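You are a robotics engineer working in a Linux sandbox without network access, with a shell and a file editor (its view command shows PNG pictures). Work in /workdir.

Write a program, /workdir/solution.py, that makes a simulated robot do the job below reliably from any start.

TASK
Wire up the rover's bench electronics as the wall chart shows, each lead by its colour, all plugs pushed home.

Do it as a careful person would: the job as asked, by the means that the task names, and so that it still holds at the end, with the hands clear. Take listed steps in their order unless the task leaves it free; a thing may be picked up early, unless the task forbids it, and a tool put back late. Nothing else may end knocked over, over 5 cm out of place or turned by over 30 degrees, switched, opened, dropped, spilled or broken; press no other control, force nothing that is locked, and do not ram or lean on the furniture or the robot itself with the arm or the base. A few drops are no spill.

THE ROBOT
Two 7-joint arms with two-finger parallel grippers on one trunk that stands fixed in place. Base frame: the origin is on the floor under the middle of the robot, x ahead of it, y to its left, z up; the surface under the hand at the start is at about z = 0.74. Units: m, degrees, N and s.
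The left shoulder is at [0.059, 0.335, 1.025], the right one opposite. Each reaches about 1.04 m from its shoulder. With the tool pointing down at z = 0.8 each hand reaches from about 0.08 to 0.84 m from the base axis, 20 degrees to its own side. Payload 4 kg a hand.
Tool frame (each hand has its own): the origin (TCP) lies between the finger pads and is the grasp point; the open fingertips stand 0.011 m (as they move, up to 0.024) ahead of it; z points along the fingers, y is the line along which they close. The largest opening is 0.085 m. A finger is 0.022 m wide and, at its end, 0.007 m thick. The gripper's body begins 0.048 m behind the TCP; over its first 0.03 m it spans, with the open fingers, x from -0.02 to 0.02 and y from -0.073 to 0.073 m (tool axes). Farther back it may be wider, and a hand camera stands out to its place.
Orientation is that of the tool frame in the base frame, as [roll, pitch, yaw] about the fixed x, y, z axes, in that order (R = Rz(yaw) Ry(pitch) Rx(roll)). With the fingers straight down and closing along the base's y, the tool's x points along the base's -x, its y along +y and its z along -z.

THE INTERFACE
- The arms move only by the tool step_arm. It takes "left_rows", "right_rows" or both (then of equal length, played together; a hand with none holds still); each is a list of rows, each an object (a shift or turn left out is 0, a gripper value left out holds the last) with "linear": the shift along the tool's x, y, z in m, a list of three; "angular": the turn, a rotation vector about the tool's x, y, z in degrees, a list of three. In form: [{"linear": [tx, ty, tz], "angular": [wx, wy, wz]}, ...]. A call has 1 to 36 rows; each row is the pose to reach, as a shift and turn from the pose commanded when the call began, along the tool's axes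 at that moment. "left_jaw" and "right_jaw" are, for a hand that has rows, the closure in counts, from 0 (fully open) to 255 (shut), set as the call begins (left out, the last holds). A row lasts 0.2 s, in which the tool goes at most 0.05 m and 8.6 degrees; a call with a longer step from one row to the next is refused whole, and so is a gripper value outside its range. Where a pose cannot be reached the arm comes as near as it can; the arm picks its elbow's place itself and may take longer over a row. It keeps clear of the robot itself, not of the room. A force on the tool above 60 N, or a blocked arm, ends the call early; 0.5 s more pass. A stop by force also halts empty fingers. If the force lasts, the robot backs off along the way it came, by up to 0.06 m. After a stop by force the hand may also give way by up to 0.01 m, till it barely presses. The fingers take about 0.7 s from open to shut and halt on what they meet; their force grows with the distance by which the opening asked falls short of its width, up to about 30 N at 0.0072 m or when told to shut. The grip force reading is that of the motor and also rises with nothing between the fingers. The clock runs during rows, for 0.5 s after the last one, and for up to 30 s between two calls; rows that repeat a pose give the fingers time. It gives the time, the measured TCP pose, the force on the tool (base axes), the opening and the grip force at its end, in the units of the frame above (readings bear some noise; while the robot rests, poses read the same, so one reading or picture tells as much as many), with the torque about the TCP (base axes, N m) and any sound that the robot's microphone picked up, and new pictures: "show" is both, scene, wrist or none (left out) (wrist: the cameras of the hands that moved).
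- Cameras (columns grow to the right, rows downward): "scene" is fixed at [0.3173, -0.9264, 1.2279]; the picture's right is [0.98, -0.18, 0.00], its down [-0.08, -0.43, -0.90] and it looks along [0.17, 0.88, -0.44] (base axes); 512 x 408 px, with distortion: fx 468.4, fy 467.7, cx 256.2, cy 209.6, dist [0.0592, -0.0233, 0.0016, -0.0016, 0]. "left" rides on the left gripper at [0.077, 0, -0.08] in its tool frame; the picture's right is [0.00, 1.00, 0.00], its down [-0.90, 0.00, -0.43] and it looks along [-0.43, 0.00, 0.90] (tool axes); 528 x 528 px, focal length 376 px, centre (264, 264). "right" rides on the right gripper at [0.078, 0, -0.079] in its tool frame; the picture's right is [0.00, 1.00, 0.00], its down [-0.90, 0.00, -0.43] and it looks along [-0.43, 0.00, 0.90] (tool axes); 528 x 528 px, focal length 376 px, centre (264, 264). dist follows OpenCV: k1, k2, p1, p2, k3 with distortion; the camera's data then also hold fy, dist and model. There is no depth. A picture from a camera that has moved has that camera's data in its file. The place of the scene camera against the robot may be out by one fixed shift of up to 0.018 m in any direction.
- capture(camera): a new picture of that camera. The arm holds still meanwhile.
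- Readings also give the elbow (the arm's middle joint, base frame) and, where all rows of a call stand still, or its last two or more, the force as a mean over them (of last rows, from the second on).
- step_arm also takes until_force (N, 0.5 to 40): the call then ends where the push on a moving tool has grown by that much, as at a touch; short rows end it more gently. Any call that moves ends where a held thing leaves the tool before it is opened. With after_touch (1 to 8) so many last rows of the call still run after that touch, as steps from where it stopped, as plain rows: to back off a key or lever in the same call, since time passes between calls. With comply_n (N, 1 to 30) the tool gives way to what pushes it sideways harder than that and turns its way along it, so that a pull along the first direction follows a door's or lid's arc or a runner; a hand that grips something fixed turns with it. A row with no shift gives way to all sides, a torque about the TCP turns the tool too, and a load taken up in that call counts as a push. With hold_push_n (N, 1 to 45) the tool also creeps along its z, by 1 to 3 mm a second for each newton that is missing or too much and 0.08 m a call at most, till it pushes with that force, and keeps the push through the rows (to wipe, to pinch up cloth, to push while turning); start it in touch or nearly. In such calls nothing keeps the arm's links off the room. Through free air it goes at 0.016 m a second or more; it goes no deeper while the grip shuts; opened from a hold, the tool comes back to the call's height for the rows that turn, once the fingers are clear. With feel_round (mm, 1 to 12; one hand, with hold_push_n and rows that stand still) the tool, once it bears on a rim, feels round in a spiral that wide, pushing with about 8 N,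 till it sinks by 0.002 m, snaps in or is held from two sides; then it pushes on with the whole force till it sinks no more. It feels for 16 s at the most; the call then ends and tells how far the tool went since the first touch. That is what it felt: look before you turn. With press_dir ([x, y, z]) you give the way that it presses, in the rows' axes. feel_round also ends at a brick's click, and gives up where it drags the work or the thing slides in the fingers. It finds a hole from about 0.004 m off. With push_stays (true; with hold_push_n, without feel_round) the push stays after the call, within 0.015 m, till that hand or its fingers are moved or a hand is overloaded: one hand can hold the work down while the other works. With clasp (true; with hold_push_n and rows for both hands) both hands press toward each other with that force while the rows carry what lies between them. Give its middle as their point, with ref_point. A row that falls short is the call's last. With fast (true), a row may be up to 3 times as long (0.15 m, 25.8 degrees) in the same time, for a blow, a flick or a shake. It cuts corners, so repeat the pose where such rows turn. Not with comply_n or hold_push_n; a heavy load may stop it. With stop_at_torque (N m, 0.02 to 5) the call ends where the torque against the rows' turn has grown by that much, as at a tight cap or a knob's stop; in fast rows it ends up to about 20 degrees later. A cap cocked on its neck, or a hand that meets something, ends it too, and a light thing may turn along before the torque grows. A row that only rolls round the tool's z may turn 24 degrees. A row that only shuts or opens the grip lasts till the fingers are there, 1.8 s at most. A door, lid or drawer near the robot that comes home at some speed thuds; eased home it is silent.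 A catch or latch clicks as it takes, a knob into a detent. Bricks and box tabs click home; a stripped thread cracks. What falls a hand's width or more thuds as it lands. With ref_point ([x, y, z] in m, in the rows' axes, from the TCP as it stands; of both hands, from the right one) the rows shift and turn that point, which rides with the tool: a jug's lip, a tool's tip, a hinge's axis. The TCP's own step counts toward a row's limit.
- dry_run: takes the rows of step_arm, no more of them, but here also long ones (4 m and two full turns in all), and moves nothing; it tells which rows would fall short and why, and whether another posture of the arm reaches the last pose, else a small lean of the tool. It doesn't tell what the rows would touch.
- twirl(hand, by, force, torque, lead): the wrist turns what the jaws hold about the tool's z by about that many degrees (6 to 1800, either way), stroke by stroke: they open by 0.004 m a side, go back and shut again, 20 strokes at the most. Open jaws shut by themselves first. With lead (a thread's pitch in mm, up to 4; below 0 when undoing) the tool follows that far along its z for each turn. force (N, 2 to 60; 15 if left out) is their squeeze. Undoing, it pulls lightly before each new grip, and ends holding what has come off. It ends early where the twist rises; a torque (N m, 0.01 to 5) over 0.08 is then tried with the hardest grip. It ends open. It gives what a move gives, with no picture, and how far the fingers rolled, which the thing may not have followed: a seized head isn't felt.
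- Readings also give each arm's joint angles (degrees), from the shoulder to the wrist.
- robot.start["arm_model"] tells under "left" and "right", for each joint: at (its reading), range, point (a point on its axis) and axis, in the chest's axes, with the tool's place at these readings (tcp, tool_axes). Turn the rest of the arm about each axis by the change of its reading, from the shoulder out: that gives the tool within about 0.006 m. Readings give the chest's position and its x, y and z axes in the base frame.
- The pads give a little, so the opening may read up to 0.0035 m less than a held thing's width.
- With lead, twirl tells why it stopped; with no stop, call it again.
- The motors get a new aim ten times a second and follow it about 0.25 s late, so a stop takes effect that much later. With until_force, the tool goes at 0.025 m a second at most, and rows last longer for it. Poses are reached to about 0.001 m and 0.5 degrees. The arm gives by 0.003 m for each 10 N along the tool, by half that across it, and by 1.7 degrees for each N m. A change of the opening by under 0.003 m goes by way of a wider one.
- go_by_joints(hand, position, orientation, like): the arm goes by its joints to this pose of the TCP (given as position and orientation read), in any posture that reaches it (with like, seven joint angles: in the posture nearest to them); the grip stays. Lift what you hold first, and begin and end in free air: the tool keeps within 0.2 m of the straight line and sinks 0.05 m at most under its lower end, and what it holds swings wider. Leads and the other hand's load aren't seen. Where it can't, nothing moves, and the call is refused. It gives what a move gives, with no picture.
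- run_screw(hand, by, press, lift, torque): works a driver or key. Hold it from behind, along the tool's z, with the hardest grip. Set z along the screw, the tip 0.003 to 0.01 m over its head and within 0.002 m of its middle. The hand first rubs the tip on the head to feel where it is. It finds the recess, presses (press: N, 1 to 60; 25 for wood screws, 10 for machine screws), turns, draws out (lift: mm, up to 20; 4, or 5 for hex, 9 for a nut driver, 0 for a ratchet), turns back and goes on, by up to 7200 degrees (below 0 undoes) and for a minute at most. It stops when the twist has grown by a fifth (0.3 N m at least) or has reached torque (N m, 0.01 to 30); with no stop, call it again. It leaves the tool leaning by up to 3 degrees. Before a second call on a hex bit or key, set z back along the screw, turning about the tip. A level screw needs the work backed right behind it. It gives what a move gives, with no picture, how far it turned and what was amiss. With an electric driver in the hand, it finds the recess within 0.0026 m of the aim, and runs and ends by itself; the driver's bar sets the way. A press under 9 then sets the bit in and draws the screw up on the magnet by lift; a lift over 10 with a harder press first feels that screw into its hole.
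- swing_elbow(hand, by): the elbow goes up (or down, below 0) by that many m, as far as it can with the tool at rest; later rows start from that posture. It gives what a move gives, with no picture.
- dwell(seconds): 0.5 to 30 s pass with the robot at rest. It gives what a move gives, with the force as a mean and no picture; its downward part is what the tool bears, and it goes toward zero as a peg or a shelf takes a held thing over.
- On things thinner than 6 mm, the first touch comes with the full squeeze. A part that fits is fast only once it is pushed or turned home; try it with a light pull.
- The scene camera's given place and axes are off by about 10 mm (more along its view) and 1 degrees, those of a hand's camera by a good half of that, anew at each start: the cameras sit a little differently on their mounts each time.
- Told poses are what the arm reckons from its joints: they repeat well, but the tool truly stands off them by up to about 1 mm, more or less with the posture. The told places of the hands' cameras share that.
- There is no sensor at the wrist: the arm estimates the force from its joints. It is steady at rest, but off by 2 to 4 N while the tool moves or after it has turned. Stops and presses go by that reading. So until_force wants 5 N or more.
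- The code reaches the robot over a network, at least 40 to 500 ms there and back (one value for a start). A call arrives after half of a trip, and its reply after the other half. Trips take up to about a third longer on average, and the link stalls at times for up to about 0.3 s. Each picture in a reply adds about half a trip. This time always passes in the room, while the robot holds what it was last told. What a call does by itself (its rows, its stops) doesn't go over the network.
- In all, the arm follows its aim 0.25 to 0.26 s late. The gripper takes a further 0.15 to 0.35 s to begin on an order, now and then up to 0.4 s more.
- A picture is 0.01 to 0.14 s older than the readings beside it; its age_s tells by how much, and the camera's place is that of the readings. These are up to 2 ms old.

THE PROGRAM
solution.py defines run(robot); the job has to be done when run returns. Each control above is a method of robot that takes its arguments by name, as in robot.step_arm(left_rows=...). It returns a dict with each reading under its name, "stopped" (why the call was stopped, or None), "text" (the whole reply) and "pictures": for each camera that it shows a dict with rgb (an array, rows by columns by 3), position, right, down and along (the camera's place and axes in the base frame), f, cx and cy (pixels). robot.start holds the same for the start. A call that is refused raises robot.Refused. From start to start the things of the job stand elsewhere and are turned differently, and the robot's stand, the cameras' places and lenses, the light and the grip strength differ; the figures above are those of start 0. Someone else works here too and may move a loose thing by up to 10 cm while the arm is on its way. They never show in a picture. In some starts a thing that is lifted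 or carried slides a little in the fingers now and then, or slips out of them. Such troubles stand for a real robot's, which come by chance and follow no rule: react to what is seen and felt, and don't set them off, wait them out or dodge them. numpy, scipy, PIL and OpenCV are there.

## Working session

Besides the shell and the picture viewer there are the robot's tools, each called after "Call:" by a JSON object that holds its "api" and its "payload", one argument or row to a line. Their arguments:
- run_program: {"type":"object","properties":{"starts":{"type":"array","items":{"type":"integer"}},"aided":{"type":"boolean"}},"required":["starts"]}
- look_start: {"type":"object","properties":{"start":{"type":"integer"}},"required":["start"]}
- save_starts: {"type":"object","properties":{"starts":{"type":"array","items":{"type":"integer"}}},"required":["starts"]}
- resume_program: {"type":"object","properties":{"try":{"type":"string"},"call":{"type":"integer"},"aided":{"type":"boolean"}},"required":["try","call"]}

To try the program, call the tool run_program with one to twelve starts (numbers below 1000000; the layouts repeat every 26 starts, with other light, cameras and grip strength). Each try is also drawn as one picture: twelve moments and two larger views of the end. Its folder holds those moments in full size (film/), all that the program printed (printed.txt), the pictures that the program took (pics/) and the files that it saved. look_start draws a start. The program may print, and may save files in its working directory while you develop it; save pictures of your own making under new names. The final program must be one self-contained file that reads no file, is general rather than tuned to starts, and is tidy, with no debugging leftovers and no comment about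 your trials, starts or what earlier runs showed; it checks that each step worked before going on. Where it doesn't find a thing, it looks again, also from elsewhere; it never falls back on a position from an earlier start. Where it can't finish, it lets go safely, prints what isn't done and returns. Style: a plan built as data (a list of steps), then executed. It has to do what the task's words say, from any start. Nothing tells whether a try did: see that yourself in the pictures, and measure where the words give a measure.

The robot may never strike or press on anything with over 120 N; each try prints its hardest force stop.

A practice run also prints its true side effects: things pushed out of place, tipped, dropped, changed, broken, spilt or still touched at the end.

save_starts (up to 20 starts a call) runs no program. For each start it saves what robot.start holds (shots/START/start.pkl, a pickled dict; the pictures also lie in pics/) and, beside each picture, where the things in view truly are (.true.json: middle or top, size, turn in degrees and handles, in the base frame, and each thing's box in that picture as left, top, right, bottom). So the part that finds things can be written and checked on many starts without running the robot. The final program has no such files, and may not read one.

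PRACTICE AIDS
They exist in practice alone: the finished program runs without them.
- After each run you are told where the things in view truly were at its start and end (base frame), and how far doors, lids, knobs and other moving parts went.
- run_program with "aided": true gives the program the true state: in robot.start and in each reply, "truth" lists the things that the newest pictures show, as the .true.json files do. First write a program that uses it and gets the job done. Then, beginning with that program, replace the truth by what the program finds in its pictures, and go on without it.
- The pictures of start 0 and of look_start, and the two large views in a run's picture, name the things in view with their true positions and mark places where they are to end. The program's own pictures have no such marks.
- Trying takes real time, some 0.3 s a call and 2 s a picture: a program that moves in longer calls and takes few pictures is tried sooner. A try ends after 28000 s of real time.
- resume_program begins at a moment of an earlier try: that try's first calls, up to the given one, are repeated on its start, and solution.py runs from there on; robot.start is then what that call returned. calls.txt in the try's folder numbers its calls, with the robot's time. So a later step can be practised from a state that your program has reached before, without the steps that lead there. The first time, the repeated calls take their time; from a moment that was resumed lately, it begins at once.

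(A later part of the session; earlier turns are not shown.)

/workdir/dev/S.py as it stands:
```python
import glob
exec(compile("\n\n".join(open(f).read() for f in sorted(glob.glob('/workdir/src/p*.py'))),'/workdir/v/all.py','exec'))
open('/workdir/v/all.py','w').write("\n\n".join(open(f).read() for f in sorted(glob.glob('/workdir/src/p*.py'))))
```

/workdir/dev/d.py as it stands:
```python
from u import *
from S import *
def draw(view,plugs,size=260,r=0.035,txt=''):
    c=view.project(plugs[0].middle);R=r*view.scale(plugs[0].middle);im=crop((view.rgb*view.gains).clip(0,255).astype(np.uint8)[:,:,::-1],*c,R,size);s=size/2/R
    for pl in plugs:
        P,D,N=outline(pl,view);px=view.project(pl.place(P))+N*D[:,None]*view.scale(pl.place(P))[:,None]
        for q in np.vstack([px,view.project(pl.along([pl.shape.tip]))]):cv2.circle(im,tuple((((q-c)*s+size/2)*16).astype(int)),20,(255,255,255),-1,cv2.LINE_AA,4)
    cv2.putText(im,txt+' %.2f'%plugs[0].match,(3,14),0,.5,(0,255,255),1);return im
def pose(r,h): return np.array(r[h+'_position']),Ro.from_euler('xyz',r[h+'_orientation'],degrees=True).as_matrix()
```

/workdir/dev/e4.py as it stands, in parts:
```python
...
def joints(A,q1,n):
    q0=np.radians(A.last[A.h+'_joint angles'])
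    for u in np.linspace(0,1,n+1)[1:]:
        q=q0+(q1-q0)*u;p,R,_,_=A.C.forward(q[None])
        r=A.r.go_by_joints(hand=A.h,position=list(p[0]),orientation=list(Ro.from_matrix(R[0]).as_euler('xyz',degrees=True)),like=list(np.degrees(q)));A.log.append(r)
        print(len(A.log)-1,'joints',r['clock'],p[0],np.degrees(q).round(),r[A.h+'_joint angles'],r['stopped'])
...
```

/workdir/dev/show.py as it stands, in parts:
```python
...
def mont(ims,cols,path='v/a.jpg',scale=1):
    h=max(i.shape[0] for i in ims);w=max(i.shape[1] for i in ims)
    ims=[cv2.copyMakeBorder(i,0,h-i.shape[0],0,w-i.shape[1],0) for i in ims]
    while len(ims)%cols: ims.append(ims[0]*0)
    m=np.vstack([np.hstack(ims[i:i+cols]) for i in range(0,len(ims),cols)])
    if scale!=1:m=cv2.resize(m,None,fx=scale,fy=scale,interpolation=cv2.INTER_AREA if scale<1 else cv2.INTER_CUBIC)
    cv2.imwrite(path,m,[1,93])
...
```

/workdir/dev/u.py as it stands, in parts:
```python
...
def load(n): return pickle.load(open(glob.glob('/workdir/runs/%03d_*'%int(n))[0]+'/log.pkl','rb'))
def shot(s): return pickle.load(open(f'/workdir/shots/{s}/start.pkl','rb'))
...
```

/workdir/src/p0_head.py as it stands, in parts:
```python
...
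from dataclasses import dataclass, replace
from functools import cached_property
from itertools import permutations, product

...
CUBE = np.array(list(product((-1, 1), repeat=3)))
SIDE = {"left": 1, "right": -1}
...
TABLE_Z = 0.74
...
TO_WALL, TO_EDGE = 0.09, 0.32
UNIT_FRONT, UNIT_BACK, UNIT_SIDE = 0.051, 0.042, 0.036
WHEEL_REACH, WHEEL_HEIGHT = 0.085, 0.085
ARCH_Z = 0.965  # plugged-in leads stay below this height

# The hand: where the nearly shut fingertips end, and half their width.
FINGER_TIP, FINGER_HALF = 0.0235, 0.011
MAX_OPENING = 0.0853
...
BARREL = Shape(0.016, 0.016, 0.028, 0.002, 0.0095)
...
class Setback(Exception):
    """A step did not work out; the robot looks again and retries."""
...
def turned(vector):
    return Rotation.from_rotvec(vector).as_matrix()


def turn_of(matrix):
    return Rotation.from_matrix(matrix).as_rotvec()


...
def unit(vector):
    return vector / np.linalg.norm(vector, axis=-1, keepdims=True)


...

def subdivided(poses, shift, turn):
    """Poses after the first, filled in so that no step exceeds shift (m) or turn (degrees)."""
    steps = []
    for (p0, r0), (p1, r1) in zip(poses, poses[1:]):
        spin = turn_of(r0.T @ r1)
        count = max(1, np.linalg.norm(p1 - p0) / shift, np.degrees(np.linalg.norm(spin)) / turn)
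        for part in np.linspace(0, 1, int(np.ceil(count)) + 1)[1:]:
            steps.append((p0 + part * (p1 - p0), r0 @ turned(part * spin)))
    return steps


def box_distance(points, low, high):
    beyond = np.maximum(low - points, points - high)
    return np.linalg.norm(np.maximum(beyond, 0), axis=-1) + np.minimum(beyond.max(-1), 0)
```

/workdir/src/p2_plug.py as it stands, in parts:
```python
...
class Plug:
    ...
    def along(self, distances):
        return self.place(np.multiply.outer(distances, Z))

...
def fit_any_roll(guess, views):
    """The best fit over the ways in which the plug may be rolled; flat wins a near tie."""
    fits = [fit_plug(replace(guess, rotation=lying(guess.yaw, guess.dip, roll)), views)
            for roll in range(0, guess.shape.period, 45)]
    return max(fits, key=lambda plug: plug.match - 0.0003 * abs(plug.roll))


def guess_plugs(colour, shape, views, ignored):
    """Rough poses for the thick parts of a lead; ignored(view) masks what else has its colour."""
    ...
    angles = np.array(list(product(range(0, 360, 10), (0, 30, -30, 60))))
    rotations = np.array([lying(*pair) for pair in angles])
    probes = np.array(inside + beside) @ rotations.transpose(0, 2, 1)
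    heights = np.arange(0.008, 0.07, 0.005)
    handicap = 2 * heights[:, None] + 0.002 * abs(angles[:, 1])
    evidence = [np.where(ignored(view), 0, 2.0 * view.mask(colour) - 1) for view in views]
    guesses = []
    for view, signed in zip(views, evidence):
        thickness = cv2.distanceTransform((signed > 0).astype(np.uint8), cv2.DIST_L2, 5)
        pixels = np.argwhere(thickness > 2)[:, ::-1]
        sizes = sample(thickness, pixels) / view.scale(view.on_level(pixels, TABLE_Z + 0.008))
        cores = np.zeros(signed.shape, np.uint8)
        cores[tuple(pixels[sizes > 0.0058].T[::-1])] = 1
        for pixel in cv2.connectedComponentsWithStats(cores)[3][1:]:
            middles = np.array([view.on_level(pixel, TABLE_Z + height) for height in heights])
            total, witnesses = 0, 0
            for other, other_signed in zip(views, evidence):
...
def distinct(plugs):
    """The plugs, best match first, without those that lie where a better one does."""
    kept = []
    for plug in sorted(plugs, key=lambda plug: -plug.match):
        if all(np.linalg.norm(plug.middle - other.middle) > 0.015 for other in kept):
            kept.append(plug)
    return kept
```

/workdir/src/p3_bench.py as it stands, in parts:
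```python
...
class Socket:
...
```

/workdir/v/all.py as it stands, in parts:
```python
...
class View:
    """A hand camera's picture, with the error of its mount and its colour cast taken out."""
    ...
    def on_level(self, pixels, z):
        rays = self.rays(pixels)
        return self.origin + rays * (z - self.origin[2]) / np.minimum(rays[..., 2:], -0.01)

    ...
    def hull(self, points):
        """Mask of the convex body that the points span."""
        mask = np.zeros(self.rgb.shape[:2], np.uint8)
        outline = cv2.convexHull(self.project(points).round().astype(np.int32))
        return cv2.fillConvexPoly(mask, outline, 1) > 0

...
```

View /workdir/v/a.jpg

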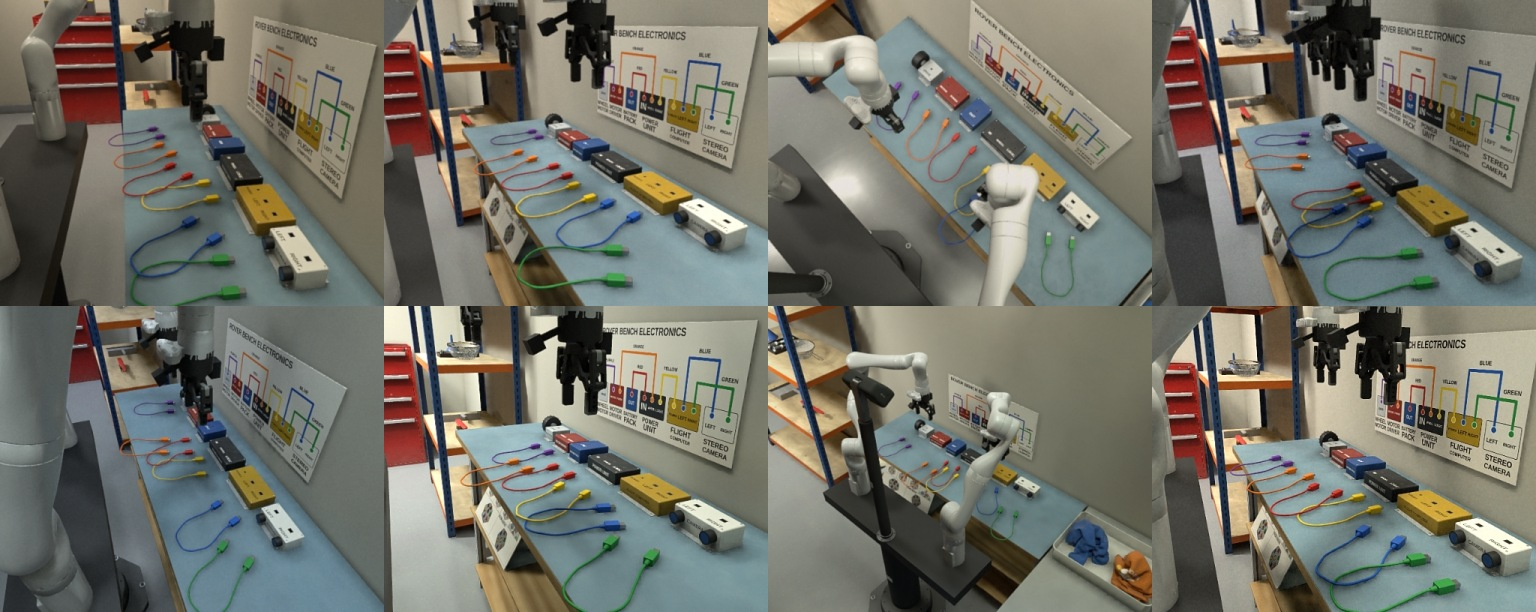

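```bash
cd /workdir; python3 - <<'E'
s=open('src/p0_head.py').read()
s=s.replace('''def subdivided(poses''','''def swing(origin, goal):
    """The least turn that takes one direction to another."""
    normal = np.cross(origin, goal)
    sine = np.linalg.norm(normal)
    return normal * np.arctan2(sine, origin @ goal) / max(sine, 1e-9)


def shifted(pose, shift):
    return pose[0] + shift, pose[1]


def twist(origin, goal, spin=0):
    """The roll (rad) between two rotations; a spin of 1 or -1 sets which way round it goes."""
    roll = turn_of((turned(swing(origin[:, 2], goal[:, 2])) @ origin).T @ goal)[2]
    return roll + 2 * np.pi * spin * (roll * spin < 0)


def blend(origin, goal, spin=0):
    """Poses on the way to the goal, with the fingers swinging over and rolling at once."""
    (p0, r0), (p1, r1) = origin, goal
    over, roll = swing(r0[:, 2], r1[:, 2]), twist(r0, r1, spin)
    count = 1 + int(4 * np.hypot(np.linalg.norm(over), roll))
    return [(p0 + part * (p1 - p0), turned(part * over) @ r0 @ turned(part * roll * Z))
            for part in np.linspace(0, 1, count + 1)[1:]]


def subdivided(poses''')
s=s.replace("from functools import cached_property\nfrom itertools import permutations, product","from functools import cached_property, partial\nfrom itertools import islice, permutations, product\nfrom typing import Callable")
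s=s.replace("ARCH_Z = 0.965  # plugged-in leads stay below this height","ARCH_Z = 0.965  # plugged-in leads stay below this height\nTRAVEL_Z = 1.0")
open('src/p0_head.py','w').write(s)
s=open('src/p2_plug.py').read()
s=s.replace("thickness = cv2.distanceTransform((signed > 0).astype(np.uint8), cv2.DIST_L2, 5)","thickness = ndimage.distance_transform_edt(np.pad(signed > 0, 1))[1:-1, 1:-1]")
open('src/p2_plug.py','w').write(s)
E
cat >> src/p3_bench.py <<'E'


class Bench:
    """The row of sockets, from left to right, and what stands in the hands' way."""

    def __init__(self, sockets):
        self.sockets = sockets
        places = np.array([socket.position for socket in sockets])
        self.x, self.y = np.median(places[:, 0]), (places[0, 1] + places[-1, 1]) / 2
        self.yaw = -np.degrees(np.polyfit(places[:, 1], places[:, 0], 1)[0])
        self.units = [[[x - UNIT_FRONT, y - UNIT_SIDE, TABLE_Z], [x + UNIT_BACK, y + UNIT_SIDE, z]]
                      for x, y, z in places]
        x, y, _ = places[0]
        self.fixtures = self.units + SURROUNDINGS + [
            [[x - UNIT_FRONT, y + UNIT_SIDE, TABLE_Z],
             [x + UNIT_BACK, y + WHEEL_REACH, TABLE_Z + WHEEL_HEIGHT]],
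            [[self.x - TO_EDGE, -2, 0], [2, 2, TABLE_Z]],
            [[self.x + TO_WALL, -2, 0], [2, 2, 3]]]

    def of(self, colour, filled):
        return [s for s in self.sockets if s.colour == colour and s.filled == filled]

    def standing(self):
        """Boxes around the plugs that are in."""
        return [s.position + np.array([[-0.011, -0.011, 0], [0.011, 0.011, 0.05]])
                for s in self.sockets if s.filled]

    def obstacles(self, loose=(), arches=False):
        """Boxes as (low corner, high corner); arches adds the room that the cables take up."""
        boxes = self.fixtures + self.standing()
        for plug in loose:
            boxes += [[point - 0.008, point + 0.008] for point in plug.along([-0.007, -0.022])]
        if arches:
            boxes.append([[self.x - TO_EDGE, -2, 0], [2, 2, ARCH_Z - 0.03]])
        return np.array(boxes)

    def lookalikes(self, colour, view):
        """Mask of what may have a lead's colour without being a loose plug."""
        pixels = np.indices(view.rgb.shape[1::-1]).T
        mask = view.on_level(pixels, TABLE_Z + 0.06)[..., 0] > self.x + TO_WALL
        coloured = view.mask(colour)
        for low, high in np.array(self.units + self.standing()):
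            region = view.hull(np.where(CUBE < 0, low, high))
            if (coloured & region).sum() > 0.15 * region.sum():
                mask |= region
        return mask

    def loose_plugs(self, colour, views):
        shape = next(socket.shape for socket in self.sockets if socket.colour == colour)
        guesses = guess_plugs(colour, shape, views, partial(self.lookalikes, colour))
        fits = [fit_any_roll(guess, views) for guess in guesses[:4]]
        return distinct(plug for plug in fits if plug.match > 0.5)[:len(self.of(colour, False))]
E
python3 - <<'E'
s=open('/workdir/src/p0_head.py').read()
s=s.replace("TRAVEL_Z = 1.0\n","""TRAVEL_Z = 1.0
# The robot's beam and mast, and the room beyond both ends of the bench, as boxes.
SURROUNDINGS = [[[-0.2, -0.45, 0], [0.15, 0.45, 0.75]], [[-0.2, -0.06, 0], [0.04, 0.06, 1.6]],
                [[-2, 0.85, 0], [2, 2, 3]], [[-2, -2, 0], [2, -0.9, 3]]]
""")
open('/workdir/src/p0_head.py','w').write(s)
E
cat > src/p4_arm.py <<'E'
# ---------------------------------------------------------------- the arms

def hand_spheres(opening):
    """Rows of (x, y, z, radius) in the tool frame that cover the gripper and its camera."""
    half = opening / 2
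    side = [(x, half + 0.0035, z, 0.0035) for x in (-0.0075, 0.0075) for z in (0.02, 0.009, -0.002)]
    side += [(0, half + 0.017, -0.026, 0.016), (0, 0.045, -0.068, 0.021), (0.055, 0.028, -0.165, 0.02)]
    middle = [(0, 0, -0.088, 0.04), (0, 0, -0.13, 0.046), (0, 0, -0.19, 0.046), (0, 0, -0.25, 0.05),
              (0.085, 0, -0.097, 0.024), (-0.045, 0, -0.11, 0.02)]
    return np.vstack([side, np.multiply(side, [1, -1, 1, 1]), middle])


def hand_clearance(poses, opening, boxes):
    """The least gap between the hand at these poses and the boxes."""
    spheres = hand_spheres(opening)
    centres = np.array([position + spheres[:, :3] @ rotation.T for position, rotation in poses])
    return (box_distance(centres, boxes) - spheres[:, 3]).min()


class Chain:
    """Kinematics of one arm, for many postures at once (angles in radians)."""

    def __init__(self, start, hand):
        model = start["arm_model"][hand]
        chest, axes = np.array(start["chest position"]), np.array(start["chest axes"])
        self.zero = np.radians(model["at"])
        self.low, self.high = np.radians(model["range"]).T
        self.points = np.array(model["point"]) @ axes + chest
        self.axes = unit(np.array(model["axis"]) @ axes)
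        self.tcp = np.array(model["tcp"]) @ axes + chest
        self.tool = turned(turn_of((np.array(model["tool_axes"]) @ axes).T))

    def forward(self, postures):
        """Tool positions, tool rotations, and the places and axes of the joints."""
        turn, shift = np.tile(np.eye(3), (len(postures), 1, 1)), 0
        points, axes = [], []
        for point, axis, angles in zip(self.points, self.axes, (postures - self.zero).T):
            points.append(turn @ point + shift)
            axes.append(turn @ axis)
            turn = turn @ turned(np.outer(angles, axis))
            shift = points[-1] - turn @ point
        return turn @ self.tcp + shift, turn @ self.tool, np.stack(points, 1), np.stack(axes, 1)

    def solve(self, postures, pose, rounds):
        """Least joint motion toward the pose: the postures, their misses and their joints' places."""
        for remaining in range(rounds, -1, -1):
            tcp, tool, points, axes = self.forward(postures)
            error = np.hstack([pose[0] - tcp, 0.3 * turn_of(pose[1] @ tool.transpose(0, 2, 1))])
            if remaining:
                slopes = np.concatenate([np.cross(axes, tcp[:, None] - points), 0.3 * axes], 2)
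                gram = slopes.transpose(0, 2, 1) @ slopes + 1e-4 * np.eye(6)
                move = (slopes @ np.linalg.solve(gram, error[..., None]))[..., 0]
                move /= np.maximum(1, 2 * abs(move).max(1, keepdims=True))
                postures = np.clip(postures + move, self.low, self.high)
        return postures, np.linalg.norm(error, axis=1), points

    def spans(self, poses):
        """Whether the wrist is neither too near the shoulder nor too far from it."""
        wrists = np.array([position - WRIST_BEHIND * rotation[:, 2] for position, rotation in poses])
        reach = np.linalg.norm(wrists - self.points[1], axis=1)
        return WRIST_REACH[0] < reach.min() and reach.max() < WRIST_REACH[1]

    def margins(self, postures, poses, boxes):
        """Degrees to spare along the poses, for each first posture; gaps count 2 mm a degree."""
        spare = np.full(len(postures), 25.0)
        for pose in subdivided(poses[:1] + poses, 0.05, 15):
            postures, miss, points = self.solve(postures, pose, 2)
            room = np.degrees(np.minimum(postures - self.low, self.high - postures))
            spare = np.min([spare, (room * [1, 1, 1, 4, 1, 2, 1]).min(1), 30 - 1e4 * miss,
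                            np.degrees(abs(postures[:, 5])),
                            500 * (box_distance(points[:, 3:6], boxes).min(1) - LINK_RADIUS)], 0)
        return spare


class Link:
    """The robot, with its latest readings."""

    def __init__(self, robot):
        self.robot, self.readings = robot, robot.start

    def call(self, control, **arguments):
        try:
            reply = getattr(self.robot, control)(**arguments)
        except self.robot.Refused as refusal:
            raise Setback(f"{control} was refused: {refusal}") from refusal
        if "left_position" in reply:
            self.readings = reply
        return reply

    def move(self, paths, stride=0.045, **options):
        """Take each arm through its list of poses; gives the last reply."""
        steps = {arm: subdivided([arm.pose] + poses, stride, 7.6) for arm, poses in paths.items()}
        count = max(map(len, steps.values())) + ("show" in options)
        steps = {arm: poses + poses[-1:] * (count - len(poses)) for arm, poses in steps.items()}
        origins, show = {arm: arm.pose for arm in paths}, options.pop("show", "none")
        for first in range(0, count, 36):
            rows = {arm.hand + "_rows": as_rows(origins[arm], poses[first:first + 36])
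                    for arm, poses in steps.items()}
            reply = self.call("step_arm", **rows, **options,
                              show=show if first + 36 >= count else "none")
            if reply["stopped"]:
                break
            origins = {arm: poses[first:first + 36][-1] for arm, poses in steps.items()}
        return reply


def as_rows(origin, poses):
    position, rotation = origin
    return [{"linear": ((p - position) @ rotation).tolist(),
             "angular": np.degrees(turn_of(rotation.T @ r)).tolist()} for p, r in poses]


class Arm:
    def __init__(self, link, hand):
        self.link, self.hand = link, hand
        self.chain = Chain(link.robot.start, hand)
        self.mount, self.gains = np.zeros(6), np.ones(3)
        self.random = np.random.default_rng(0)

    def reading(self, name):
        return np.array(self.link.readings[f"{self.hand}_{name}"])

    @property
    def pose(self):
        angles = self.reading("orientation")
        return self.reading("position"), Rotation.from_euler("xyz", angles, degrees=True).as_matrix()

    @property
    def posture(self):
        return np.radians(self.reading("joint angles"))

    @property
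    def opening(self):
        return float(self.reading("width"))

    def jaw(self, opening):
        """The argument of step_arm that asks for this opening."""
        return {self.hand + "_jaw": int(np.clip(255 - 3000 * opening, 0, 255))}

    def feel(self, poses, **options):
        """Go through the poses as far as the hand gets."""
        return self.link.move({self: poses}, **options)

    def follow(self, poses, **options):
        """Go through the poses, and check that the hand got there."""
        reply = self.feel(poses, **options)
        (position, rotation), (goal, wanted) = self.pose, poses[-1]
        if (reply["stopped"] or np.linalg.norm(position - goal) > 0.008
                or np.linalg.norm(turn_of(rotation.T @ wanted)) > 0.05):
            raise Setback(reply["stopped"] or f"the {self.hand} hand fell short")
        return reply

    def set_opening(self, opening):
        self.feel([self.pose], **self.jaw(opening))

    def view_from(self, poses, **options):
        reply = self.follow(poses, show="wrist", **options)
        return View(reply["pictures"][self.hand], self.mount, self.gains)

    def view(self):
        reply = self.link.call("capture", camera=self.hand)
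        return View(reply["pictures"][self.hand], self.mount, self.gains)

    def can_follow(self, poses):
        reply = self.link.call("dry_run", **{self.hand + "_rows": as_rows(self.pose, poses[:36])})
        return "fall short" not in reply["text"]

    def approach(self, poses, bench):
        """How to get to the first pose so that the rest can follow: poses, a posture, or None."""
        boxes, cables = bench.obstacles(), bench.obstacles(arches=True)
        for spin in (1, -1):
            way = blend(self.pose, poses[0], spin)
            if (hand_clearance(way, MAX_OPENING, cables) > 0
                    and self.chain.margins(self.posture[None], [self.pose] + way + poses, boxes) > 14):
                return partial(self.follow, way)
        seeds = self.random.uniform(self.chain.low, self.chain.high, (150, 7))
        seeds[:, 1] = abs(seeds[:, 1])
        seeds *= [0.45, 0.5, 0.55, 0.8, 0.8, 0.8, 0.8]
        postures, miss, _ = self.chain.solve(seeds, poses[0], 20)
        postures = postures[miss < 0.001]
        if not len(postures):
            return None
        spare = self.chain.margins(postures, poses, boxes)
        awkward = abs(postures - self.posture).max(1) + abs(postures[:, 0]) + abs(postures[:, 2])
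        best = np.argmax(spare - 1.5 * awkward)
        return partial(self.swing_to, postures[best], cables) if spare[best] > 7 else None

    def swing_to(self, goal, boxes):
        """Go to a posture by the joints, drawing the arm in on the way if it needs the room."""
        def gap(route):
            sweep = np.vstack([np.linspace(*leg, 20)[1:] for leg in zip([self.posture] + route, route)])
            positions, rotations, points, _ = self.chain.forward(sweep)
            return min(hand_clearance(zip(positions, rotations), MAX_OPENING, boxes), 0.035,
                       box_distance(points[:, 3:6], boxes).min() - LINK_RADIUS)

        routes = [[goal]]
        for drawn_in in np.radians(DRAWN_IN):
            first, last = np.r_[drawn_in, self.posture[4:]], np.r_[drawn_in, goal[4:]]
            routes += [[first, goal], [last, goal], [(first + last) / 2, goal], [first, last, goal]]
        for posture in max(routes, key=lambda route: gap(route) - 0.003 * len(route)):
            self.turn_joints(posture)

    def turn_joints(self, goal):
        """One straight move of the joints, in as many calls as keep the tool near a line."""
        sweep = np.linspace(self.posture, goal, 13)
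        if abs(sweep[0] - goal).max() < 0.01:
            return
        positions, rotations, _, _ = self.chain.forward(sweep)
        stray = np.linalg.norm(positions - np.linspace(positions[0], positions[-1], 13), axis=1)
        if stray.max() > 0.16 or positions[:, 2].min() < positions[[0, -1], 2].min() - 0.035:
            self.turn_joints(sweep[6])
            self.turn_joints(goal)
            return
        angles = Rotation.from_matrix(rotations[-1]).as_euler("xyz", degrees=True)
        reply = self.link.call("go_by_joints", hand=self.hand, position=positions[-1].tolist(),
                               orientation=angles.tolist(), like=np.degrees(goal).tolist())
        if reply["stopped"]:
            raise Setback(reply["stopped"])

    def park(self, bench):
        goal = np.r_[np.radians(DRAWN_IN[0]), self.posture[4:]]
        goal[0] = -SIDE[self.hand] * np.radians(25)
        if abs(goal - self.posture).max() > 0.2:
            self.swing_to(goal, bench.obstacles(arches=True))
E
python3 - <<'E'
s=open('/workdir/src/p0_head.py').read()
a=s.index('def box_distance')
s=s[:a]+'''def box_distance(points, boxes):
    """From each point to the nearest box; negative inside."""
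    beyond = np.maximum(boxes[:, 0] - points[..., None, :], points[..., None, :] - boxes[:, 1])
    return (np.linalg.norm(beyond.clip(0), axis=-1) + np.minimum(beyond.max(-1), 0)).min(-1)
'''
s=s.replace("# The hand: where","""# The arm, and angles of its first four joints that draw it in, high above the bench.
WRIST_BEHIND, WRIST_REACH, LINK_RADIUS = 0.31, (0.255, 0.73), 0.055
DRAWN_IN = [(0, -22, 0, 112), (0, -40, 0, 112)]

# The hand: where""")
open('/workdir/src/p0_head.py','w').write(s)
E
cat > dev/t7.py <<'E'
from d import *
s=shot(0)
for h in SIDE:
    C=Chain(s,h);print(C.forward(np.radians([[-SIDE[h]*25,-22,0,112,0,0,0.],[0,-40,0,112,0,0,0]]))[0])
L=pickle.load(open(f'runs/010_start25/log.pkl','rb'))
M={'left': np.array([-0.0015,  0.0078, -0.0059,  0.0074, -0.0016, -0.0001]), 'right': np.array([ 0.0038, -0.0013, -0.0016,  0.0035, -0.0027, -0.0096])}
ims=[]
for i,h in((8,'right'),(9,'right'),(10,'right'),(3,'left'),(9,'left'),(10,'left')):
    v=View(L[i]['pictures'][h],M[h]);im=v.rgb[:,:,::-1].copy()
    ys=[ 0.4151,0.323,0.2671,0.1701,0.0771,0.0252,-0.0268,-0.1079,-0.1599,-0.212,-0.2962,-0.3643];zs=[.781,.777,.777,.786,.777,.777,.777,.777,.777,.777,.785,.785]
    B=Bench([Socket(np.array([.634,y,z]),BARREL) for y,z in zip(ys,zs)])
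    for lo,hi in np.array(B.units+B.fixtures[-3:-2]):
        m=v.hull(np.where(CUBE<0,lo,hi));cv2.drawContours(im,cv2.findContours(m.astype(np.uint8),0,1)[0],-1,(255,255,255),1)
    ims.append(im)
mont(ims,3,scale=.8)
E
./py dev/t7.py
```

```text
[[0.4831 0.5261 1.415 ]
 [0.3829 0.3289 1.54  ]]
[[ 0.4821 -0.1314  1.4151]
 [ 0.383  -0.3283  1.5401]]
```

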